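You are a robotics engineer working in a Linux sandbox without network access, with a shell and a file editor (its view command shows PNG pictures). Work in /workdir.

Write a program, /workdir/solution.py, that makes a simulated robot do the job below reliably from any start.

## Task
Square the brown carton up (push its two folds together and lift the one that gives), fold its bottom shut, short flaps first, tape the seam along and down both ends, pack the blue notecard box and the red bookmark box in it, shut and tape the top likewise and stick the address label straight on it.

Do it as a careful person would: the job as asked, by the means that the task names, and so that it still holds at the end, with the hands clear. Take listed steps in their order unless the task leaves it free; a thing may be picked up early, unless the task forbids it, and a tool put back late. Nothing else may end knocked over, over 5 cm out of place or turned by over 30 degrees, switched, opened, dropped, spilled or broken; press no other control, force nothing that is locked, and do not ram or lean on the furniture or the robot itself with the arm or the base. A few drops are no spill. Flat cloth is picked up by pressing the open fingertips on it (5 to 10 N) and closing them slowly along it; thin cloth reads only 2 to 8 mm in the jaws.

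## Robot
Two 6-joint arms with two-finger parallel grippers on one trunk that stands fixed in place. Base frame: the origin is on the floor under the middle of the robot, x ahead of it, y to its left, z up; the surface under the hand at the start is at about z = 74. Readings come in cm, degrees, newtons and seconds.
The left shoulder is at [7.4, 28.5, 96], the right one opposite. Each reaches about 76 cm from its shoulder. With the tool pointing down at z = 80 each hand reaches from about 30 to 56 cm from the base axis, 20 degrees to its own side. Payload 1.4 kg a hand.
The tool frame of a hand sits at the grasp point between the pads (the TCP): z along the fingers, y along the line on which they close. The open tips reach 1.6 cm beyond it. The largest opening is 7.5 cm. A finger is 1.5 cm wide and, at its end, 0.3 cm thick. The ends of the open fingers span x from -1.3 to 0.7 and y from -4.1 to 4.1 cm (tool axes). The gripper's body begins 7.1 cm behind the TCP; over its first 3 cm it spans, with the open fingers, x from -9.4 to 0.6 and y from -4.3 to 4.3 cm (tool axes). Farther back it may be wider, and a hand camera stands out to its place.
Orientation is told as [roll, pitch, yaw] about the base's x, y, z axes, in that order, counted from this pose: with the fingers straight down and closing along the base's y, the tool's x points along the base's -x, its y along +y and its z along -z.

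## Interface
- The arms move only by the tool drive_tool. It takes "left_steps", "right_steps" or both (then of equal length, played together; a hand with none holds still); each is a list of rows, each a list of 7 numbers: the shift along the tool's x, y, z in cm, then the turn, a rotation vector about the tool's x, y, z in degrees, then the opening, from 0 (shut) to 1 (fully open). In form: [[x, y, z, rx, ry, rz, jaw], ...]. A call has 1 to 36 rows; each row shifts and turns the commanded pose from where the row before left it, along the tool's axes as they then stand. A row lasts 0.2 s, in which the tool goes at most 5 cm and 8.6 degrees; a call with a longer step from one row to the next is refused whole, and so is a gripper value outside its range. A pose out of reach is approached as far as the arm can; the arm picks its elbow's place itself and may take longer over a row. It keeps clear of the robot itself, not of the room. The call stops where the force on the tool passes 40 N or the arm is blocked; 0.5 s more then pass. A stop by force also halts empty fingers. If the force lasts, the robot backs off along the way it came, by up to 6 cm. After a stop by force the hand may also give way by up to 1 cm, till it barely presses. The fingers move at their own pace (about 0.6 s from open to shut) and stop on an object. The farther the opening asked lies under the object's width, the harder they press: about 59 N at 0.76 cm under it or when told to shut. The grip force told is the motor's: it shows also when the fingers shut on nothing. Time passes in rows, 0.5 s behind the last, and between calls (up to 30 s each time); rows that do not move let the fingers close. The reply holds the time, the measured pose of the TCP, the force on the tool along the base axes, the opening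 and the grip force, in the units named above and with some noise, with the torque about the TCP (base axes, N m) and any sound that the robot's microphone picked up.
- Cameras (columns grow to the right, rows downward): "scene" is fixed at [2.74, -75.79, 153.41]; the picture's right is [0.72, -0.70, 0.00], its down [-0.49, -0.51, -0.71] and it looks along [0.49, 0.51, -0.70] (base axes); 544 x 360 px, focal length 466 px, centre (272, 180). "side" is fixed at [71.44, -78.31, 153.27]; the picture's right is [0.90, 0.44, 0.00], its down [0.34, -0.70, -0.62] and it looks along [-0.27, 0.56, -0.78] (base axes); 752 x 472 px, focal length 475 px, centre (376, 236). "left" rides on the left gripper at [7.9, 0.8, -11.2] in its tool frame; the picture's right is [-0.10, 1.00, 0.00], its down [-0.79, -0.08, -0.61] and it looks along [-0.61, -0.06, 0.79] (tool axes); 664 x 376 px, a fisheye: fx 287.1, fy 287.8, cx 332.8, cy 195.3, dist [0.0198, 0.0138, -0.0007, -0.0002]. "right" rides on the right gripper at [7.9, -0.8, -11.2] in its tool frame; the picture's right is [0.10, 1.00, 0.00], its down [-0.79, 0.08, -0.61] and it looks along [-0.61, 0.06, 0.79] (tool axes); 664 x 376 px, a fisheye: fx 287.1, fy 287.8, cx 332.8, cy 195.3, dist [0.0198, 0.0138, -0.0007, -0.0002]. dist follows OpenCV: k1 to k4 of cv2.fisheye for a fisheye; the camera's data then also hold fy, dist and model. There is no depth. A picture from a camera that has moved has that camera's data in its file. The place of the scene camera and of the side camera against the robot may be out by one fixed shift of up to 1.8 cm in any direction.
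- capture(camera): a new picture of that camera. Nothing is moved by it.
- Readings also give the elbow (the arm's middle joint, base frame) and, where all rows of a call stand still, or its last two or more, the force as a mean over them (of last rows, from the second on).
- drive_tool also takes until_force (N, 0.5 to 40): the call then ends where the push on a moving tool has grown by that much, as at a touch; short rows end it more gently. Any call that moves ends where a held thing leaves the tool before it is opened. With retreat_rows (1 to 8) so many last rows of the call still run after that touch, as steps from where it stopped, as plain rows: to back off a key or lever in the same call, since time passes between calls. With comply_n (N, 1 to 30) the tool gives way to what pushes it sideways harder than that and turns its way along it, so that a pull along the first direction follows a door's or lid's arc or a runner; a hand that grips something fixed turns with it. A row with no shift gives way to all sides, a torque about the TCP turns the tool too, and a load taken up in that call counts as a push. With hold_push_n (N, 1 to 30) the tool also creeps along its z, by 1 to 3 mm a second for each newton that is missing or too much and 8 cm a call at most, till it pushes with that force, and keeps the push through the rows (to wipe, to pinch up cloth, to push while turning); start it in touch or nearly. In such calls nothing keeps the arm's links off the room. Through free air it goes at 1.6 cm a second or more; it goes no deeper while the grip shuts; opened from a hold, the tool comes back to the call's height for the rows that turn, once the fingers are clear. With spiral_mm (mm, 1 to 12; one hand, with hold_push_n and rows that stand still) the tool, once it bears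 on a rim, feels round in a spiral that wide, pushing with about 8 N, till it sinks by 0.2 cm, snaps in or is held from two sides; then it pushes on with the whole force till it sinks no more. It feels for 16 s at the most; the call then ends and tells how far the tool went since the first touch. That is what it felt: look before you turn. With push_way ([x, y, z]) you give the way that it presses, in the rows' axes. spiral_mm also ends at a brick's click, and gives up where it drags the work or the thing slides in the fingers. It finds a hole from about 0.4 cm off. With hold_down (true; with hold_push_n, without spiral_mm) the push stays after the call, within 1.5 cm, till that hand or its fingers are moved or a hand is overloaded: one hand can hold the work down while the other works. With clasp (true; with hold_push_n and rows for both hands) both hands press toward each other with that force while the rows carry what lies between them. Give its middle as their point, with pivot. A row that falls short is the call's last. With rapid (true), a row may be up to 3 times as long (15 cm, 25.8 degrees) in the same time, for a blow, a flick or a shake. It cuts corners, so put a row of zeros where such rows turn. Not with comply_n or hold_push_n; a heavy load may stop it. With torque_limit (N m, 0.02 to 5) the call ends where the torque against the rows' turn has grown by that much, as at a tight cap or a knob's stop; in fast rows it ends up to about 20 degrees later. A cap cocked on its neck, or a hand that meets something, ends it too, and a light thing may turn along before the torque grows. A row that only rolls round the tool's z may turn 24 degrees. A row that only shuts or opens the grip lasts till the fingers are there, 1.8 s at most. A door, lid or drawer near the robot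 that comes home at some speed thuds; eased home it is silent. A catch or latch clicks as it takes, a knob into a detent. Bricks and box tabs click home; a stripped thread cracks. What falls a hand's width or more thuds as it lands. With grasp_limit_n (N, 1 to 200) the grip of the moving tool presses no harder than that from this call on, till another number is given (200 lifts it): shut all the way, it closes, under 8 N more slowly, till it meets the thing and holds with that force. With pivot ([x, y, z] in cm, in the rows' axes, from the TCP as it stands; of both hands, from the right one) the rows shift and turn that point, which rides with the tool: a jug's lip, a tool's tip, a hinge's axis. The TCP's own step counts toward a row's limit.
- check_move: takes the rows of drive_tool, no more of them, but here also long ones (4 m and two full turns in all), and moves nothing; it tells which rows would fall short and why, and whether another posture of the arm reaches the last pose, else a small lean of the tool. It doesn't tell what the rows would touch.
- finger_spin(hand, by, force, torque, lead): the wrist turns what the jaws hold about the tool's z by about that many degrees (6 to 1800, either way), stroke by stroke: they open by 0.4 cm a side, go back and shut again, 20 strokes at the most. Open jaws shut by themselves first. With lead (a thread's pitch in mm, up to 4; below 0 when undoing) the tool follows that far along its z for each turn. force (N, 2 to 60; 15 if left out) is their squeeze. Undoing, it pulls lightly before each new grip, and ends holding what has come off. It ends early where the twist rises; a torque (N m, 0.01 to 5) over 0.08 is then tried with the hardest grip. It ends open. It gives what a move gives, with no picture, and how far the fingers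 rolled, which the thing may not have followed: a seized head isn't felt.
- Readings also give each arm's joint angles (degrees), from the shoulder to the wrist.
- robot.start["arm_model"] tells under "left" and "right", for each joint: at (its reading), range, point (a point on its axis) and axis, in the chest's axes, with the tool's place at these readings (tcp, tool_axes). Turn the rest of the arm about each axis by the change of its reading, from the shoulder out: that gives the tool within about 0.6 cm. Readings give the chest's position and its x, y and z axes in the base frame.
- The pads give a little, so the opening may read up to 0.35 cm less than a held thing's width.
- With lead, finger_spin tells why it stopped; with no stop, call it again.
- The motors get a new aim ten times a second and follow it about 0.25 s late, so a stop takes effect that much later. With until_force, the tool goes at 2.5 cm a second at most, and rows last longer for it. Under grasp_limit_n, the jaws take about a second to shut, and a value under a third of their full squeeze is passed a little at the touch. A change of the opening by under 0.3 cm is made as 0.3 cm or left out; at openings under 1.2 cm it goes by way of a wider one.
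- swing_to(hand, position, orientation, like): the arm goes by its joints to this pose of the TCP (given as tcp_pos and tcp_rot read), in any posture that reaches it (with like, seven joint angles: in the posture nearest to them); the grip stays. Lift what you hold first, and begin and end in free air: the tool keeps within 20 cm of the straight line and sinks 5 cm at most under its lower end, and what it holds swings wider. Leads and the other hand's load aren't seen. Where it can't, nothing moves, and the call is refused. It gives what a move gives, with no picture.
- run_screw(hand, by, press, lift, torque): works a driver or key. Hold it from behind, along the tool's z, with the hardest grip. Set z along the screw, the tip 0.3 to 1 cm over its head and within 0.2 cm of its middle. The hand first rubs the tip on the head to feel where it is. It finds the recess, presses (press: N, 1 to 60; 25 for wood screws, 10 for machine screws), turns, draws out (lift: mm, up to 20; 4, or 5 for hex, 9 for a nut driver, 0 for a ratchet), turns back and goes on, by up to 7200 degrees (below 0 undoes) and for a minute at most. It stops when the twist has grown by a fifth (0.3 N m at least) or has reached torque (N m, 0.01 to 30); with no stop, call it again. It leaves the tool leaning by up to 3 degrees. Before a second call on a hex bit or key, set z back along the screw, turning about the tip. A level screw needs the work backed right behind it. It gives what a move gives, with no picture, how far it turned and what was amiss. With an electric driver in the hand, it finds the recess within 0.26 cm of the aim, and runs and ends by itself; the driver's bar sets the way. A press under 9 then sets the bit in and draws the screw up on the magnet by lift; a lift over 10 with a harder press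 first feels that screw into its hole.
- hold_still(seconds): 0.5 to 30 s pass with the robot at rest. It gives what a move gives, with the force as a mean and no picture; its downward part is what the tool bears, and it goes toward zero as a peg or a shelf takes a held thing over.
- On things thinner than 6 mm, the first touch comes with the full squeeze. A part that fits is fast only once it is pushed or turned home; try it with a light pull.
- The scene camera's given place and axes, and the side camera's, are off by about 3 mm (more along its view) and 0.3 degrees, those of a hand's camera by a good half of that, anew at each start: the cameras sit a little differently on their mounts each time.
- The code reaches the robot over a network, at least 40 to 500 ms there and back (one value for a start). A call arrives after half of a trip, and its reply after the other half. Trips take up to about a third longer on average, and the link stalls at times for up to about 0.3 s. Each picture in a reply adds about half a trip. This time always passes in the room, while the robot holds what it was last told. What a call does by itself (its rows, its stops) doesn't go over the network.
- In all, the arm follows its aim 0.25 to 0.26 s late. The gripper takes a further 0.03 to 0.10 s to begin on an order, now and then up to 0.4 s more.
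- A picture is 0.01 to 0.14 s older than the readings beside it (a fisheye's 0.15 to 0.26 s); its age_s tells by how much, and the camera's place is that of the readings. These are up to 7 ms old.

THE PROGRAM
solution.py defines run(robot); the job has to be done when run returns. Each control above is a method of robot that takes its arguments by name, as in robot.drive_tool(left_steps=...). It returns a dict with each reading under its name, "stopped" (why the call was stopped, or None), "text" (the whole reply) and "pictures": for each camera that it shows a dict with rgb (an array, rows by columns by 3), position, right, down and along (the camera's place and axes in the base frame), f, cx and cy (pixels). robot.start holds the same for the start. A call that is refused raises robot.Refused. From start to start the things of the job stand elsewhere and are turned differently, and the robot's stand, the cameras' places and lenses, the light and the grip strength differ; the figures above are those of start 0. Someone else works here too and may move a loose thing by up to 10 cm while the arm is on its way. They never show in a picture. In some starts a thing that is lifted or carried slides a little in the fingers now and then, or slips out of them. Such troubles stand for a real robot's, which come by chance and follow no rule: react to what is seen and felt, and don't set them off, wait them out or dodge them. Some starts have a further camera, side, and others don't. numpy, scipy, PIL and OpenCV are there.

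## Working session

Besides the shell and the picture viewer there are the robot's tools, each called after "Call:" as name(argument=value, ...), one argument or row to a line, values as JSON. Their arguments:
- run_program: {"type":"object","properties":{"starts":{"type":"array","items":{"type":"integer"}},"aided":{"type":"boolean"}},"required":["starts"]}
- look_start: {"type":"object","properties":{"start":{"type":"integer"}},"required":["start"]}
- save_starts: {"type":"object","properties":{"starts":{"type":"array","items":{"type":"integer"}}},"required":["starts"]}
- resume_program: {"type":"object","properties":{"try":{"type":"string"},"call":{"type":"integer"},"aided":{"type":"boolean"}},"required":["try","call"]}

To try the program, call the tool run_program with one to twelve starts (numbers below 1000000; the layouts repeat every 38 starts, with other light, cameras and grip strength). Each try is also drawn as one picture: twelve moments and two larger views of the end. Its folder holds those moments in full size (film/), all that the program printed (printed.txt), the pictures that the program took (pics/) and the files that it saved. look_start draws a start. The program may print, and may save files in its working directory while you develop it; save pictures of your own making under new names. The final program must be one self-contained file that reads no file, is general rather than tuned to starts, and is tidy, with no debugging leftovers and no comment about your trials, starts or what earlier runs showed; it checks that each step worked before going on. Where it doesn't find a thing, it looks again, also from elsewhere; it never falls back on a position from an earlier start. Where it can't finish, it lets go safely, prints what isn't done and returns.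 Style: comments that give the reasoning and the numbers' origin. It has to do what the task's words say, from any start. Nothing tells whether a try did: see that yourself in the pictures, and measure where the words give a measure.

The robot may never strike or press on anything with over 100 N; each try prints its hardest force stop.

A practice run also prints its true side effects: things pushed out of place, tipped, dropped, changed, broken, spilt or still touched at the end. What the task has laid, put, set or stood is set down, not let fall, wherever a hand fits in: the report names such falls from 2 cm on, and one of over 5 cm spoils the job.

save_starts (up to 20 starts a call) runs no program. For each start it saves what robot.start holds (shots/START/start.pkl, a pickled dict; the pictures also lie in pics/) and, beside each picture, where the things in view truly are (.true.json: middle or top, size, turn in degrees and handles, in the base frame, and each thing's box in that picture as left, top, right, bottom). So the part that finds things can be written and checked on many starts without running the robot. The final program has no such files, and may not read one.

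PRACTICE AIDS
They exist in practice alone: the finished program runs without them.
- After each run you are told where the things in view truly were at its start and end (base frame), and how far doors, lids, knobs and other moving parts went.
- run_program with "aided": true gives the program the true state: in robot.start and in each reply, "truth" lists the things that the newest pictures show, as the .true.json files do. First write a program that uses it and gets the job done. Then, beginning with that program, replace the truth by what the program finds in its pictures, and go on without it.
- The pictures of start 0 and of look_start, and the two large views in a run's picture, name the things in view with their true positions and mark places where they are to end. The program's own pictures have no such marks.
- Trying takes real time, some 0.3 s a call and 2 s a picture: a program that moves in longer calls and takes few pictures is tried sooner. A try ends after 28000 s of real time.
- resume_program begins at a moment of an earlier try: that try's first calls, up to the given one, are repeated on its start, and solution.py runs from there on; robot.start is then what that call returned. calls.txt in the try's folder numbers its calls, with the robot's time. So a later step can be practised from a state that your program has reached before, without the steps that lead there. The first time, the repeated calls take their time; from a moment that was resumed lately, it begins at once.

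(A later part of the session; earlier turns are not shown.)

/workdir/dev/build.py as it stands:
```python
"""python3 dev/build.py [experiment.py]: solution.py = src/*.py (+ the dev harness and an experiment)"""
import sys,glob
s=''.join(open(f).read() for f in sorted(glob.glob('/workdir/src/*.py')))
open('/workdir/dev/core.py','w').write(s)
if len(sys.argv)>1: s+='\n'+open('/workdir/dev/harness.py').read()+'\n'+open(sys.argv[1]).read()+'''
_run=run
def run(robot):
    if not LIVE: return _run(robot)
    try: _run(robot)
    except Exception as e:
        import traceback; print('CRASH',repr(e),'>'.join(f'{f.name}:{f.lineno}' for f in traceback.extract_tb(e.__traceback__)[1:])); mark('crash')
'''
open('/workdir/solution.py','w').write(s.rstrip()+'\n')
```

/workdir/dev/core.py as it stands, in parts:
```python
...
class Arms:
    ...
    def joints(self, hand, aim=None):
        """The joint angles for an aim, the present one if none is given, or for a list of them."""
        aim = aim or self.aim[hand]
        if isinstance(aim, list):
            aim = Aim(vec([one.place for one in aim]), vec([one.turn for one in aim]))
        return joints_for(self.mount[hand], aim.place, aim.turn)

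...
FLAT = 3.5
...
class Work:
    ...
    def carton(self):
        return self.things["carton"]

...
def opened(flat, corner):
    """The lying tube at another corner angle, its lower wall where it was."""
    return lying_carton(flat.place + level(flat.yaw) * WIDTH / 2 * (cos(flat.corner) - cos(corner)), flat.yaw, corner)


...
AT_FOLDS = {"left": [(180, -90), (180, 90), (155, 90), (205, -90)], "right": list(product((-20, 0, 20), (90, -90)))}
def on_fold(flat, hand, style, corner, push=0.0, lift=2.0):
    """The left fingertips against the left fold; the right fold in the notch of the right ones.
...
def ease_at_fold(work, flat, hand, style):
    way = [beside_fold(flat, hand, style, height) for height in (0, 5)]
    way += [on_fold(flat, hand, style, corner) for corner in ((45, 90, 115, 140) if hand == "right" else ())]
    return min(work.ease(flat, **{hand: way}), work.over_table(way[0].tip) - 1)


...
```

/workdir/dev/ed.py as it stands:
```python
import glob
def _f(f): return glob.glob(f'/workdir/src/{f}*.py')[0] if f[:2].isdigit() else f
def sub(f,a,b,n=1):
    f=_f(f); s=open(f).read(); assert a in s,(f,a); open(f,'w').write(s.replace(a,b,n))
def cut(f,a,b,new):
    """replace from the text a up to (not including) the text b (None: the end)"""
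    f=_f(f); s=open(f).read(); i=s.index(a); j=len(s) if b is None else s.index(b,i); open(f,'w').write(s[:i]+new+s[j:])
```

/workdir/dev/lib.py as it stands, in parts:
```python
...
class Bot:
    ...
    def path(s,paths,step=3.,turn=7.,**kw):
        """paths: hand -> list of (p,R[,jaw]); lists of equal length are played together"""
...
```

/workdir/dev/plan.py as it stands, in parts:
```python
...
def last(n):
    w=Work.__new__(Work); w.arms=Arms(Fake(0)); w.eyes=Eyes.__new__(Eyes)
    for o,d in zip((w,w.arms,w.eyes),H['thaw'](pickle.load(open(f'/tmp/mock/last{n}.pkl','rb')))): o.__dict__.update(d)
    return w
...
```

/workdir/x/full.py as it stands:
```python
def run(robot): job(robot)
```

```bash
cd /workdir && cat > /tmp/a.py <<'E'
import sys; sys.path.insert(0,'dev')
from plan import *
w=last(5); flat=opened(w.carton,FLAT); print(w.carton.place,w.carton.yaw,w.carton.corner)
for s in AT_FOLDS['right']:
    print(s,round(ease_at_fold(w,flat,'right',s),1),[ (c,w.arms.joints('right',on_fold(flat,'right',s,c)).round().astype(int).tolist()) for c in (45,55,70,90)])
E
python3 /tmp/a.py
```

```text
[ 41.   -22.    74.61] 80.0 3.5
(-20, 90) 1.3 [(45, [-30, 28, 109, 43, 41, 0]), (55, [-29, 26, 111, 42, 46, 1]), (70, [-26, 23, 115, 37, 52, 7]), (90, [-15, 16, 118, 31, 43, 21])]
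(-20, -90) -20.3 [(45, [-30, 12, 133, 36, 41, 179]), (55, [-29, 9, 134, 35, 46, -178]), (70, [-24, 5, 138, 30, 52, -171]), (90, [-10, -2, 139, 23, 42, -153])]
(0, 90) 0.9 [(45, [-27, 39, 92, 64, 39, -22]), (55, [-26, 38, 92, 66, 43, -22]), (70, [-23, 37, 93, 66, 50, -20]), (90, [-13, 29, 98, 56, 45, -5])]
(0, -90) -18.9 [(45, [-32, 24, 116, 58, 38, 152]), (55, [-30, 23, 116, 60, 42, 152]), (70, [-27, 22, 117, 61, 49, 154]), (90, [-14, 12, 122, 50, 45, 174])]
(20, 90) 1.6 [(45, [-23, 49, 75, 81, 34, -40]), (55, [-21, 49, 73, 86, 38, -41]), (70, [-18, 51, 71, 90, 44, -41]), (90, [-10, 43, 78, 79, 42, -27])]
(20, -90) -20.4 [(45, [-30, 36, 100, 75, 30, 131]), (55, [-29, 36, 98, 79, 34, 131]), (70, [-25, 36, 97, 83, 40, 131]), (90, [-15, 27, 104, 72, 40, 146])]
```

```bash
cd /workdir && cat > /tmp/e.py <<'E'
from ed import *
sub('60','''((45, 90, 115, 140) if hand''','''((30, 70, 90, 115, 140) if hand''')
E
PYTHONPATH=dev python3 /tmp/e.py; python3 dev/build.py x/full.py; python3 dev/mock.py 5 & python3 dev/mock.py 7 | cut -c1-300; wait
```

```text
5 ok 352c 3227r 129p 46s close the@47,-13,130=1.4#8/10s close the@47,-16,130=2.0#8/13s
7 ok 358c 3345r 133p 63s close the@40,-18,130=1.7#11/23s take the @36,-10,128=0.4#5/11s > #17 carry blue by travel 0.5 lb36-label f@7:0.5 lb36-label@4:2.0
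```

Call:
run_program(
  starts=[38,46,55,67,41,45,50,51],
  aided=true,
)

```text
start 38: the program ran to its end; ended at 634 s after 293 calls; force stops 0; side effects: none; picture: runs/097_start38/film.png
truly, at the start (base frame, cm): brown carton middle [43.9, -27.5, 74.2], turned -121.0 degrees; blue notecard box middle [33.1, -6.1, 75.6], turned -93.0 degrees; brown carton inside top [40.3, -25.3, 81.6], turned -121.0 degrees; red bookmark box middle [37.6, 1.2, 75.3], turned -94.0 degrees; address label middle [51.3, -4.9, 81.5], turned -54.0 degrees; brown carton back bottom flap middle [29.1, -35.5, 75.1], turned to 0.0 degrees (shut 90.0, open 0.0); brown carton front bottom flap middle [36.6, -23.1, 74.2], turned to 0.0 degrees (shut 90.0, open 0.0); brown carton left bottom flap middle [38.6, -20.5, 74.8], turned to 0.0 degrees (shut 90.0, open 0.0); brown carton right bottom flap middle [27.7, -38.4, 74.4], turned to -0.0 degrees (shut 90.0, open 0.0); brown carton back wall middle [36.4, -39.9, 75.1], turned to 178.0 degrees (shut 90.0, open 0.0); brown carton left wall middle [45.6, -24.7, 74.8], turned to 2.0 degrees (shut 90.0, open 0.0); brown carton right wall middle [34.7, -42.7, 74.4], turned to 2.0 degrees (shut 90.0, open 0.0); brown carton back top flap middle [43.7, -44.3, 75.1], turned to 0.0 degrees (shut 90.0, open 0.0); brown carton front top flap middle [51.2, -31.9, 74.2], turned to 0.0 degrees (shut 90.0, open 0.0); label feeder middle [54.1, -2.9, 77.7], turned -54.0 degrees; brown carton left top flap middle [52.5, -28.9, 74.8], turned to 0.0 degrees (shut 90.0, open 0.0)
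truly, at the end (base frame, cm): brown carton middle [30.4, -23.1, 86.1], turned -44.0 degrees; blue notecard box middle [32.8, 24.8, 75.6], turned -92.0 degrees; brown carton inside top [35.5, -17.7, 90.4], turned -44.0 degrees; red bookmark box middle [38.9, 15.8, 75.3], turned -95.0 degrees; address label middle [51.3, -4.8, 81.5], turned -55.0 degrees; brown carton front bottom flap middle [32.3, -21.0, 93.3], turned to 50.1 degrees (shut 90.0, open 0.0); brown carton front top flap middle [30.4, -23.0, 77.6], turned to 1.4 degrees (shut 90.0, open 0.0); brown carton right bottom flap middle [40.6, -22.6, 90.8], turned to 87.0 degrees (shut 90.0, open 0.0); brown carton left bottom flap middle [30.5, -12.9, 90.8], turned to 87.1 degrees (shut 90.0, open 0.0); brown carton right wall middle [43.2, -25.1, 86.1], turned to 89.7 degrees (shut 90.0, open 0.0); brown carton left wall middle [27.9, -10.3, 86.1], turned to 89.7 degrees (shut 90.0, open 0.0); brown carton back bottom flap middle [38.8, -14.4, 93.4], turned to 49.0 degrees (shut 90.0, open 0.0); brown carton right top flap middle [43.2, -25.1, 78.0], turned to 0.3 degrees (shut 90.0, open 0.0); brown carton left top flap middle [27.8, -10.2, 78.0], turned to -1.2 degrees (shut 90.0, open 0.0); brown carton back wall middle [40.7, -12.4, 86.1], turned to 90.3 degrees (shut 90.0, open 0.0); teal stream sample card middle [45.1, 58.2, 75.7], turned -89.0 degrees
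truly, parts that move: brown carton back bottom flap turns from 90 (shut) to 0 (open) degrees: 0 at the start, -26.1 to 89.4 on the way, 49 at the end; brown carton front bottom flap turns from 90 (shut) to 0 (open) degrees: 0 at the start, -1.2 to 90.3 on the way, 50.1 at the end; brown carton left bottom flap turns from 90 (shut) to 0 (open) degrees: 0 at the start, -18.7 to 145.2 on the way, 87.1 at the end; brown carton right bottom flap turns from 90 (shut) to 0 (open) degrees: -0 at the start, -0.8 to 145.2 on the way, 87 at the end; brown carton back wall turns from 90 (shut) to 0 (open) degrees: 178 at the start, 79.3 to 178 on the way, 90.3 at the end; brown carton left wall turns from 90 (shut) to 0 (open) degrees: 2 at the start, 2 to 100.7 on the way, 89.7 at the end; brown carton right wall turns from 90 (shut) to 0 (open) degrees: 2 at the start, 2 to 100.7 on the way, 89.7 at the end; brown carton back top flap turns from 90 (shut) to 0 (open) degrees: 0 at the start, -0.4 to 2.6 on the way, 0.4 at the end

start 46: the program ran to its end; ended at 1227 s after 651 calls; force stops 0; side effects: none; picture: runs/097_start46/film.png
truly, at the start (base frame, cm): brown carton middle [41.9, -12.1, 74.2], turned -96.0 degrees; blue notecard box middle [35.6, 11.3, 75.6], turned -56.0 degrees; brown carton inside top [37.7, -11.6, 81.6], turned -96.0 degrees; red bookmark box middle [38.7, 27.1, 75.3], turned -160.0 degrees; address label middle [57.9, 4.0, 81.5], turned -74.0 degrees; brown carton front bottom flap middle [33.5, -11.1, 74.2], turned to 0.0 degrees (shut 90.0, open 0.0); brown carton left bottom flap middle [34.2, -7.9, 74.8], turned to 0.0 degrees (shut 90.0, open 0.0); brown carton back bottom flap middle [31.8, -25.5,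 75.1], turned to 0.0 degrees (shut 90.0, open 0.0); brown carton left wall middle [42.3, -8.8, 74.8], turned to 2.0 degrees (shut 90.0, open 0.0); brown carton back wall middle [40.3, -26.5, 75.1], turned to 178.0 degrees (shut 90.0, open 0.0); brown carton left top flap middle [50.4, -9.7, 74.8], turned to 0.0 degrees (shut 90.0, open 0.0); brown carton front top flap middle [50.4, -13.0, 74.2], turned to 0.0 degrees (shut 90.0, open 0.0); brown carton back top flap middle [48.8, -27.4, 75.1], turned to 0.0 degrees (shut 90.0, open 0.0); label feeder middle [61.2, 5.0, 77.7], turned -74.0 degrees; red tape gun middle [44.5, -47.6, 76.9], turned 10.0 degrees
truly, at the end (base frame, cm): brown carton middle [49.7, -12.2, 79.0], turned -51.0 degrees; address label middle [40.4, -18.1, 84.0], turned -141.0 degrees; brown carton back wall middle [38.3, -21.8, 79.0], turned to 91.0 degrees (shut 90.0, open 0.0); brown carton back top flap middle [41.2, -19.4, 83.8], turned to 90.3 degrees (shut 90.0, open 0.0); red tape gun middle [44.6, -47.8, 76.9], turned 9.0 degrees; brown carton right top flap middle [48.4, -22.4, 83.4], turned to 90.0 degrees (shut 90.0, open 0.0); brown carton left top flap middle [39.6, -11.5, 83.4], turned to 90.0 degrees (shut 90.0, open 0.0); brown carton back bottom flap middle [41.2, -19.4, 74.2], turned to 90.0 degrees (shut 90.0, open 0.0); brown carton right wall middle [50.8, -25.3, 79.0], turned to 89.0 degrees (shut 90.0, open 0.0); brown carton left wall middle [37.2, -8.7, 79.0], turned to 89.0 degrees (shut 90.0, open 0.0); brown carton front top flap middle [46.8, -14.5, 83.8], turned to 90.3 degrees (shut 90.0, open 0.0)
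truly, parts that move: brown carton front bottom flap turns from 90 (shut) to 0 (open) degrees: 0 at the start, -1 to 90.3 on the way, 90 at the end; brown carton left bottom flap turns from 90 (shut) to 0 (open) degrees: 0 at the start, -18.5 to 143.2 on the way, 89.7 at the end; brown carton back bottom flap turns from 90 (shut) to 0 (open) degrees: 0 at the start, -15.8 to 90.3 on the way, 90 at the end; brown carton left wall turns from 90 (shut) to 0 (open) degrees: 2 at the start, 2 to 102.8 on the way, 89 at the end; brown carton back wall turns from 90 (shut) to 0 (open) degrees: 178 at the start, 77.2 to 178 on the way, 91 at the end; brown carton left top flap turns from 90 (shut) to 0 (open) degrees: 0 at the start, -18.1 to 143.1 on the way, 90 at the end; brown carton front top flap turns from 90 (shut) to 0 (open) degrees: 0 at the start, -15.2 to 90.3 on the way, 90.3 at the end; brown carton back top flap turns from 90 (shut) to 0 (open) degrees: 0 at the start, -0.7 to 90.3 on the way, 90.3 at the end

start 55: the program ran to its end; ended at 1202 s after 612 calls; force stops 0; side effects: none; picture: runs/097_start55/film.png
truly, at the start (base frame, cm): brown carton middle [38.0, -10.3, 74.2], turned -67.0 degrees; blue notecard box middle [39.5, 10.7, 75.6], turned 97.0 degrees; brown carton inside top [34.1, -11.9, 81.6], turned -67.0 degrees; red bookmark box middle [45.7, 23.7, 75.3], turned -98.0 degrees; address label middle [54.7, 11.3, 81.5], turned -117.0 degrees; brown carton back bottom flap middle [35.8, -26.9, 75.1], turned to 0.0 degrees (shut 90.0, open 0.0); brown carton back wall middle [43.6, -23.6, 75.1], turned to 178.0 degrees (shut 90.0, open 0.0); brown carton right bottom flap middle [37.5, -29.8, 74.4],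 turned to -0.0 degrees (shut 90.0, open 0.0); brown carton right wall middle [44.9, -26.6, 74.4], turned to 2.0 degrees (shut 90.0, open 0.0); brown carton front bottom flap middle [30.1, -13.6, 74.2], turned to 0.0 degrees (shut 90.0, open 0.0); brown carton left bottom flap middle [29.2, -10.5, 74.8], turned to 0.0 degrees (shut 90.0, open 0.0); brown carton left wall middle [36.7, -7.3, 74.8], turned to 2.0 degrees (shut 90.0, open 0.0); brown carton back top flap middle [51.5, -20.2, 75.1], turned to 0.0 degrees (shut 90.0, open 0.0); brown carton front top flap middle [45.8, -6.9, 74.2], turned to 0.0 degrees (shut 90.0, open 0.0); brown carton left top flap middle [44.1, -4.1, 74.8], turned to 0.0 degrees (shut 90.0, open 0.0); label feeder middle [57.8, 9.7, 77.7], turned -117.0 degrees
truly, at the end (base frame, cm): brown carton middle [49.4, -8.7, 79.0], turned -46.0 degrees; address label middle [41.3, -15.9, 84.0], turned -136.0 degrees; brown carton back wall middle [38.9, -19.2, 79.0], turned to 91.2 degrees (shut 90.0, open 0.0); red tape gun middle [44.3, -47.6, 76.9], turned 11.0 degrees; brown carton back top flap middle [41.5, -16.6, 83.8], turned to 90.3 degrees (shut 90.0, open 0.0); brown carton back bottom flap middle [41.5, -16.6, 74.2], turned to 90.0 degrees (shut 90.0, open 0.0); brown carton right top flap middle [48.9, -19.0, 83.4], turned to 89.9 degrees (shut 90.0, open 0.0); brown carton left top flap middle [39.3, -8.9, 83.4], turned to 89.9 degrees (shut 90.0, open 0.0); brown carton left wall middle [36.7, -6.3, 79.0], turned to 88.8 degrees (shut 90.0, open 0.0); brown carton right wall middle [51.5, -21.6, 79.0], turned to 88.8 degrees (shut 90.0, open 0.0)
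truly, parts that move: brown carton back bottom flap turns from 90 (shut) to 0 (open) degrees: 0 at the start, -25.5 to 90.3 on the way, 90 at the end; brown carton back wall turns from 90 (shut) to 0 (open) degrees: 178 at the start, 77.9 to 178 on the way, 91.2 at the end; brown carton right bottom flap turns from 90 (shut) to 0 (open) degrees: -0 at the start, -0.5 to 145.1 on the way, 89.7 at the end; brown carton right wall turns from 90 (shut) to 0 (open) degrees: 2 at the start, 2 to 102.1 on the way, 88.8 at the end; brown carton front bottom flap turns from 90 (shut) to 0 (open) degrees: 0 at the start, -0.7 to 90.3 on the way, 90 at the end; brown carton left bottom flap turns from 90 (shut) to 0 (open) degrees: 0 at the start, -18.6 to 142.4 on the way, 89.7 at the end; brown carton left wall turns from 90 (shut) to 0 (open) degrees: 2 at the start, 2 to 102.1 on the way, 88.8 at the end; brown carton back top flap turns from 90 (shut) to 0 (open) degrees: 0 at the start, -0.9 to 90.3 on the way, 90.3 at the end

start 67: the program ran to its end; ended at 1925 s after 999 calls; force stops 0; side effects: none; picture: runs/097_start67/film.png
truly, at the start (base frame, cm): brown carton middle [34.0, -19.5, 74.2], turned -90.0 degrees; blue notecard box middle [28.1, 1.2, 75.6], turned -135.0 degrees; brown carton inside top [29.8, -19.6, 81.6], turned -90.0 degrees; red bookmark box middle [32.0, 21.6, 75.3], turned -118.0 degrees; address label middle [51.2, -4.7, 81.5], turned -60.0 degrees; brown carton back wall middle [34.1, -34.0, 75.1], turned to 178.0 degrees (shut 90.0, open 0.0); brown carton back bottom flap middle [25.6, -34.1, 75.1], turned to 0.0 degrees (shut 90.0, open 0.0); brown carton right wall middle [34.1, -37.3, 74.4], turned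 to 2.0 degrees (shut 90.0, open 0.0); brown carton left wall middle [34.0, -16.3, 74.8], turned to 2.0 degrees (shut 90.0, open 0.0); brown carton front bottom flap middle [25.5, -19.6, 74.2], turned to 0.0 degrees (shut 90.0, open 0.0); brown carton back top flap middle [42.6, -33.9, 75.1], turned to 0.0 degrees (shut 90.0, open 0.0); brown carton right bottom flap middle [26.0, -37.3, 74.4], turned to -0.0 degrees (shut 90.0, open 0.0); brown carton left bottom flap middle [25.9, -16.3, 74.8], turned to 0.0 degrees (shut 90.0, open 0.0); label feeder middle [54.2, -2.9, 77.7], turned -60.0 degrees; brown carton front top flap middle [42.5, -19.5, 74.2], turned to 0.0 degrees (shut 90.0, open 0.0); brown carton right top flap middle [42.2, -37.2, 74.4], turned to -0.0 degrees (shut 90.0, open 0.0)
truly, at the end (base frame, cm): brown carton middle [49.3, -14.9, 79.0], turned -50.0 degrees; address label middle [51.2, -4.7, 81.5], turned -60.0 degrees; red tape gun middle [33.6, -58.5, 76.9], turned 29.0 degrees; brown carton back wall middle [38.0, -24.6, 79.0], turned to 91.2 degrees (shut 90.0, open 0.0); brown carton back top flap middle [40.8, -22.2, 83.8], turned to 90.3 degrees (shut 90.0, open 0.0); brown carton left top flap middle [39.2, -14.3, 83.4], turned to 90.0 degrees (shut 90.0, open 0.0); brown carton back bottom flap middle [40.8, -22.2, 74.2], turned to 90.0 degrees (shut 90.0, open 0.0); brown carton right top flap middle [48.0, -25.2, 83.4], turned to 90.0 degrees (shut 90.0, open 0.0); teal stream sample card middle [40.1, 63.2, 75.7], turned -89.0 degrees; brown carton left wall middle [36.8, -11.5, 79.0], turned to 88.8 degrees (shut 90.0, open 0.0); brown carton front top flap middle [46.4, -17.2, 83.8], turned to 90.3 degrees (shut 90.0,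 open 0.0); brown carton right wall middle [50.4, -28.0, 79.0], turned to 88.8 degrees (shut 90.0, open 0.0); brown carton left bottom flap middle [39.2, -14.3, 74.5], turned to 89.7 degrees (shut 90.0, open 0.0)
truly, parts that move: brown carton back wall turns from 90 (shut) to 0 (open) degrees: 178 at the start, 78.6 to 178 on the way, 91.2 at the end; brown carton back bottom flap turns from 90 (shut) to 0 (open) degrees: 0 at the start, -24.2 to 90.3 on the way, 90 at the end; brown carton right wall turns from 90 (shut) to 0 (open) degrees: 2 at the start, 2 to 101.4 on the way, 88.8 at the end; brown carton left wall turns from 90 (shut) to 0 (open) degrees: 2 at the start, 2 to 101.4 on the way, 88.8 at the end; brown carton front bottom flap turns from 90 (shut) to 0 (open) degrees: 0 at the start, -2 to 90.4 on the way, 90 at the end; brown carton back top flap turns from 90 (shut) to 0 (open) degrees: 0 at the start, -0.6 to 90.3 on the way, 90.3 at the end; brown carton right bottom flap turns from 90 (shut) to 0 (open) degrees: -0 at the start, -0.3 to 144.9 on the way, 89.7 at the end; brown carton left bottom flap turns from 90 (shut) to 0 (open) degrees: 0 at the start, -28.9 to 135.5 on the way, 89.7 at the end

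start 41: the program ran to its end; ended at 1458 s after 702 calls; force stops 0; side effects: none; picture: runs/097_start41/film.png
truly, at the start (base frame, cm): brown carton middle [33.5, -18.4, 74.2], turned -72.0 degrees; blue notecard box middle [39.8, 6.4, 75.6], turned 78.0 degrees; brown carton inside top [29.5, -19.7, 81.6], turned -72.0 degrees; red bookmark box middle [31.7, 23.0, 75.3], turned -78.0 degrees; address label middle [55.0, 1.7, 81.5], turned -60.0 degrees; brown carton front bottom flap middle [25.4, -21.1, 74.2], turned to 0.0 degrees (shut 90.0, open 0.0); brown carton left wall middle [32.4, -15.3, 74.8], turned to 2.0 degrees (shut 90.0, open 0.0); brown carton left bottom flap middle [24.7, -17.8, 74.8], turned to 0.0 degrees (shut 90.0, open 0.0); brown carton back wall middle [38.1, -32.1, 75.1], turned to 178.0 degrees (shut 90.0, open 0.0); brown carton back bottom flap middle [30.0, -34.8, 75.1], turned to 0.0 degrees (shut 90.0, open 0.0); brown carton right bottom flap middle [31.4, -37.8, 74.4], turned to -0.0 degrees (shut 90.0, open 0.0); brown carton front top flap middle [41.6, -15.7, 74.2], turned to 0.0 degrees (shut 90.0, open 0.0); brown carton left top flap middle [40.1, -12.7, 74.8], turned to 0.0 degrees (shut 90.0, open 0.0); brown carton back top flap middle [46.1, -29.4, 75.1], turned to 0.0 degrees (shut 90.0, open 0.0); label feeder middle [58.0, 3.4, 77.7], turned -60.0 degrees; red tape gun middle [44.5, -52.6, 76.9], turned 10.0 degrees
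truly, at the end (base frame, cm): brown carton middle [49.5, -13.6, 79.0], turned -49.0 degrees; address label middle [40.5, -20.3, 84.0], turned -140.0 degrees; brown carton back wall middle [38.5, -23.7, 79.0], turned to 91.6 degrees (shut 90.0, open 0.0); brown carton back top flap middle [41.3, -21.2, 83.8], turned to 90.3 degrees (shut 90.0, open 0.0); brown carton left top flap middle [39.5, -13.3, 83.4], turned to 90.0 degrees (shut 90.0, open 0.0); brown carton right top flap middle [48.5, -24.0, 83.4], turned to 90.0 degrees (shut 90.0, open 0.0); red tape gun middle [44.4, -52.8, 76.9], turned 9.0 degrees; brown carton left wall middle [37.0, -10.6, 79.0], turned to 88.4 degrees (shut 90.0, open 0.0); brown carton front top flap middle [46.7, -16.0, 83.8], turned to 90.2 degrees (shut 90.0, open 0.0); brown carton right wall middle [51.0, -26.7, 79.0], turned to 88.4 degrees (shut 90.0, open 0.0)
truly, parts that move: brown carton front bottom flap turns from 90 (shut) to 0 (open) degrees: 0 at the start, -0.9 to 90.3 on the way, 90 at the end; brown carton left wall turns from 90 (shut) to 0 (open) degrees: 2 at the start, 2 to 102.3 on the way, 88.4 at the end; brown carton left bottom flap turns from 90 (shut) to 0 (open) degrees: 0 at the start, -17.9 to 142.8 on the way, 89.7 at the end; brown carton back wall turns from 90 (shut) to 0 (open) degrees: 178 at the start, 77.8 to 178 on the way, 91.6 at the end; brown carton back bottom flap turns from 90 (shut) to 0 (open) degrees: 0 at the start, -25.5 to 90.3 on the way, 90 at the end; brown carton right bottom flap turns from 90 (shut) to 0 (open) degrees: -0 at the start, -1 to 145.4 on the way, 89.7 at the end; brown carton front top flap turns from 90 (shut) to 0 (open) degrees: 0 at the start, -13.4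 to 90.3 on the way, 90.2 at the end; brown carton left top flap turns from 90 (shut) to 0 (open) degrees: 0 at the start, -18.2 to 142.1 on the way, 90 at the end

start 45: the program ran to its end; ended at 2437 s after 980 calls; force stops 0; side effects: none; picture: runs/097_start45/film.png
truly, at the start (base frame, cm): blue notecard box middle [34.1, 3.3, 75.6], turned 108.0 degrees; brown carton inside top [34.6, -18.4, 81.6], turned -97.0 degrees; red bookmark box middle [28.4, 18.2, 75.3], turned 76.0 degrees; address label middle [49.5, 5.8, 81.5], turned -63.0 degrees; brown carton left bottom flap middle [31.1, -14.7, 74.8], turned to 0.0 degrees (shut 90.0, open 0.0); brown carton front bottom flap middle [30.3, -17.8, 74.2], turned to 0.0 degrees (shut 90.0, open 0.0); brown carton left wall middle [39.2, -15.6, 74.8], turned to 2.0 degrees (shut 90.0, open 0.0); brown carton back bottom flap middle [28.6, -32.2, 75.1], turned to 0.0 degrees (shut 90.0, open 0.0); label feeder middle [52.6, 7.4, 77.7], turned -63.0 degrees; brown carton back wall middle [37.0, -33.3, 75.1], turned to 178.0 degrees (shut 90.0, open 0.0); brown carton right bottom flap middle [28.6, -35.5, 74.4], turned to -0.0 degrees (shut 90.0, open 0.0); brown carton left top flap middle [47.2, -16.6, 74.8], turned to 0.0 degrees (shut 90.0, open 0.0); brown carton front top flap middle [47.2, -19.9, 74.2], turned to 0.0 degrees (shut 90.0, open 0.0); brown carton right wall middle [36.6, -36.5, 74.4], turned to 2.0 degrees (shut 90.0, open 0.0); brown carton back top flap middle [45.5, -34.3, 75.1], turned to 0.0 degrees (shut 90.0, open 0.0); red tape gun middle [39.5, -52.6, 76.9], turned 10.0 degrees
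truly, at the end (base frame, cm): brown carton middle [32.7, -22.4, 86.1], turned -52.0 degrees; blue notecard box middle [42.6, 21.8, 75.6], turned 107.0 degrees; brown carton inside top [38.6, -17.9, 90.4], turned -52.0 degrees; red bookmark box middle [28.4, 18.2, 75.3], turned 76.0 degrees; address label middle [49.5, 5.8, 81.5], turned -63.0 degrees; brown carton front bottom flap middle [35.0, -20.6, 93.2], turned to 53.0 degrees (shut 90.0, open 0.0); brown carton front top flap middle [32.7, -22.4, 77.6], turned to 0.2 degrees (shut 90.0, open 0.0); brown carton right bottom flap middle [43.1, -23.5, 90.7], turned to 88.6 degrees (shut 90.0, open 0.0); brown carton left bottom flap middle [34.3, -12.6, 90.7], turned to 88.6 degrees (shut 90.0, open 0.0); red tape gun middle [33.8, -57.7, 76.9], turned 30.0 degrees; brown carton right wall middle [45.3, -26.5, 86.1], turned to 87.9 degrees (shut 90.0, open 0.0); brown carton left wall middle [32.2, -9.6, 86.1], turned to 87.9 degrees (shut 90.0, open 0.0); brown carton back bottom flap middle [42.4, -15.5, 93.2], turned to 53.1 degrees (shut 90.0, open 0.0); brown carton right top flap middle [45.3, -26.5, 78.0], turned to -0.0 degrees (shut 90.0, open 0.0); brown carton left top flap middle [32.2, -9.6, 78.0], turned to -0.1 degrees (shut 90.0, open 0.0); brown carton back wall middle [44.8, -13.7, 86.1], turned to 92.1 degrees (shut 90.0, open 0.0)
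truly, parts that move: brown carton left bottom flap turns from 90 (shut) to 0 (open) degrees: 0 at the start, -18.3 to 142.9 on the way, 88.6 at the end; brown carton front bottom flap turns from 90 (shut) to 0 (open) degrees: 0 at the start, -0.7 to 90.3 on the way, 53 at the end; brown carton left wall turns from 90 (shut) to 0 (open) degrees: 2 at the start, 2 to 102.6 on the way, 87.9 at the end; brown carton back bottom flap turns from 90 (shut) to 0 (open) degrees: 0 at the start, -16 to 90.3 on the way, 53.1 at the end; brown carton back wall turns from 90 (shut) to 0 (open) degrees: 178 at the start, 77.4 to 178 on the way, 92.1 at the end; brown carton right bottom flap turns from 90 (shut) to 0 (open) degrees: -0 at the start, -1.2 to 142.2 on the way, 88.6 at the end; brown carton left top flap turns from 90 (shut) to 0 (open) degrees: 0 at the start, -0.1 to 0 on the way, -0.1 at the end; brown carton front top flap turns from 90 (shut) to 0 (open) degrees: 0 at the start, -0.2 to 2.2 on the way, 0.2 at the end

start 50: the program ran to its end; ended at 1271 s after 651 calls; force stops 0; side effects: none; picture: runs/097_start50/film.png
truly, at the start (base frame, cm): brown carton middle [50.4, -13.4, 74.2], turned -80.0 degrees; blue notecard box middle [43.4, 7.5, 75.6], turned -165.0 degrees; brown carton inside top [46.3, -14.1, 81.6], turned -80.0 degrees; red bookmark box middle [48.6, 22.7, 75.3], turned 41.0 degrees; address label middle [67.6, 11.2, 81.5], turned -121.0 degrees; brown carton front bottom flap middle [42.0, -14.8, 74.2], turned to 0.0 degrees (shut 90.0, open 0.0); brown carton left bottom flap middle [41.9, -11.5, 74.8], turned to 0.0 degrees (shut 90.0, open 0.0); brown carton back bottom flap middle [44.4, -29.1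, 75.1], turned to 0.0 degrees (shut 90.0, open 0.0); brown carton left wall middle [49.9, -10.1, 74.8], turned to 2.0 degrees (shut 90.0, open 0.0); brown carton back wall middle [52.8, -27.6, 75.1], turned to 178.0 degrees (shut 90.0, open 0.0); brown carton left top flap middle [57.9, -8.8, 74.8], turned to 0.0 degrees (shut 90.0, open 0.0); brown carton front top flap middle [58.8, -11.9, 74.2], turned to 0.0 degrees (shut 90.0, open 0.0); brown carton back top flap middle [61.2, -26.2, 75.1], turned to 0.0 degrees (shut 90.0, open 0.0); red tape gun middle [54.5, -52.6, 76.9], turned 10.0 degrees; teal stream sample card middle [55.1, 68.2, 75.7], turned -89.0 degrees
truly, at the end (base frame, cm): brown carton middle [51.7, -8.5, 79.0], turned -49.0 degrees; address label middle [43.2, -15.3, 84.0], turned -139.0 degrees; brown carton back wall middle [40.7, -18.4, 79.0], turned to 91.7 degrees (shut 90.0, open 0.0); brown carton back top flap middle [43.5, -16.0, 83.8], turned to 90.3 degrees (shut 90.0, open 0.0); brown carton back bottom flap middle [43.5, -16.0, 74.2], turned to 90.0 degrees (shut 90.0, open 0.0); brown carton right top flap middle [50.7, -18.8, 83.4], turned to 90.0 degrees (shut 90.0, open 0.0)
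truly, parts that move: brown carton front bottom flap turns from 90 (shut) to 0 (open) degrees: 0 at the start, -1.6 to 90.3 on the way, 90 at the end; brown carton left bottom flap turns from 90 (shut) to 0 (open) degrees: 0 at the start, -18.2 to 136.6 on the way, 89.7 at the end; brown carton back bottom flap turns from 90 (shut) to 0 (open) degrees: 0 at the start, -13.2 to 90.3 on the way, 90 at the end; brown carton left wall turns from 90 (shut) to 0 (open) degrees: 2 at the start, 2 to 102.4 on the way, 88.3 at the end; brown carton back wall turns from 90 (shut) to 0 (open) degrees: 178 at the start, 77.6 to 178 on the way, 91.7 at the end; brown carton left top flap turns from 90 (shut) to 0 (open) degrees: 0 at the start, -8.3 to 138.7 on the way, 89.9 at the end; brown carton front top flap turns from 90 (shut) to 0 (open) degrees: 0 at the start, -14 to 90.3 on the way, 90.2 at the end; brown carton back top flap turns from 90 (shut) to 0 (open) degrees: 0 at the start, -1.1 to 90.3 on the way, 90.3 at the end

start 51: the program ran to its end; ended at 625 s after 295 calls; force stops 0; side effects: none; picture: runs/097_start51/film.png
truly, at the start (base frame, cm): brown carton middle [49.6, -25.5, 74.2], turned -103.0 degrees; blue notecard box middle [39.2, -6.0, 75.6], turned 32.0 degrees; brown carton inside top [45.5, -24.5, 81.6], turned -103.0 degrees; red bookmark box middle [41.3, 10.0, 75.3], turned -18.0 degrees; address label middle [51.9, -1.0, 81.5], turned -85.0 degrees; brown carton front bottom flap middle [41.3, -23.5, 74.2], turned to 0.0 degrees (shut 90.0, open 0.0); brown carton left bottom flap middle [42.4, -20.5, 74.8], turned to 0.0 degrees (shut 90.0, open 0.0); teal stream sample card middle [45.1, 58.2, 75.7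], turned -89.0 degrees; brown carton back bottom flap middle [38.0, -37.6, 75.1], turned to 0.0 degrees (shut 90.0, open 0.0); brown carton right bottom flap middle [37.6, -40.9, 74.4], turned to -0.0 degrees (shut 90.0, open 0.0); brown carton left wall middle [50.4, -22.3, 74.8], turned to 2.0 degrees (shut 90.0, open 0.0); brown carton back wall middle [46.3, -39.6, 75.1], turned to 178.0 degrees (shut 90.0, open 0.0); pink blossom sample card middle [45.1, 66.0, 75.7], turned -90.0 degrees; brown carton right wall middle [45.5, -42.8, 74.4], turned to 2.0 degrees (shut 90.0, open 0.0); brown carton left top flap middle [58.3, -24.2, 74.8], turned to 0.0 degrees (shut 90.0, open 0.0); brown carton front top flap middle [57.9, -27.4, 74.2], turned to 0.0 degrees (shut 90.0, open 0.0)
truly, at the end (base frame, cm): brown carton middle [31.4, -27.6, 86.1], turned -46.0 degrees; blue notecard box middle [32.7, 19.2, 75.6], turned -13.0 degrees; brown carton inside top [36.7, -22.4, 90.4], turned -46.0 degrees; red bookmark box middle [41.6, 18.7, 75.3], turned -19.0 degrees; address label middle [51.9, -1.0, 81.5], turned -85.0 degrees; brown carton front bottom flap middle [31.3, -27.7, 94.7], turned to -1.5 degrees (shut 90.0, open 0.0); brown carton front top flap middle [31.4, -27.6, 77.6], turned to 0.1 degrees (shut 90.0, open 0.0); brown carton left bottom flap middle [31.4, -17.1, 93.0], turned to 49.9 degrees (shut 90.0, open 0.0); brown carton left wall middle [29.6, -15.0, 86.1], turned to 87.0 degrees (shut 90.0, open 0.0); brown carton right bottom flap middle [44.3, -30.3, 94.3], turned to 1.4 degrees (shut 90.0, open 0.0); brown carton right wall middle [44.4, -30.4, 86.1], turned to 87.0 degrees (shut 90.0, open 0.0); brown carton left top flap middle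 [29.5, -15.0, 78.0], turned to -0.5 degrees (shut 90.0, open 0.0); brown carton back bottom flap middle [42.7, -17.7, 94.7], turned to -3.0 degrees (shut 90.0, open 0.0); brown carton right top flap middle [44.4, -30.4, 78.0], turned to 0.1 degrees (shut 90.0, open 0.0); brown carton back wall middle [42.6, -17.8, 86.1], turned to 93.0 degrees (shut 90.0, open 0.0); brown carton back top flap middle [42.5, -17.9, 77.6], turned to 1.2 degrees (shut 90.0, open 0.0)
truly, parts that move: brown carton front bottom flap turns from 90 (shut) to 0 (open) degrees: 0 at the start, -2.3 to 2.1 on the way, -1.5 at the end; brown carton left bottom flap turns from 90 (shut) to 0 (open) degrees: 0 at the start, -18.6 to 89.3 on the way, 49.9 at the end; brown carton back bottom flap turns from 90 (shut) to 0 (open) degrees: 0 at the start, -12 to 3 on the way, -3 at the end; brown carton right bottom flap turns from 90 (shut) to 0 (open) degrees: -0 at the start, -0.3 to 2.3 on the way, 1.4 at the end; brown carton left wall turns from 90 (shut) to 0 (open) degrees: 2 at the start, 2 to 101.3 on the way, 87 at the end; brown carton back wall turns from 90 (shut) to 0 (open) degrees: 178 at the start, 78.7 to 178 on the way, 93 at the end; brown carton right wall turns from 90 (shut) to 0 (open) degrees: 2 at the start, 2 to 101.3 on the way, 87 at the end; brown carton left top flap turns from 90 (shut) to 0 (open) degrees: 0 at the start, -0.5 to 0 on the way, -0.5 at the end
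```

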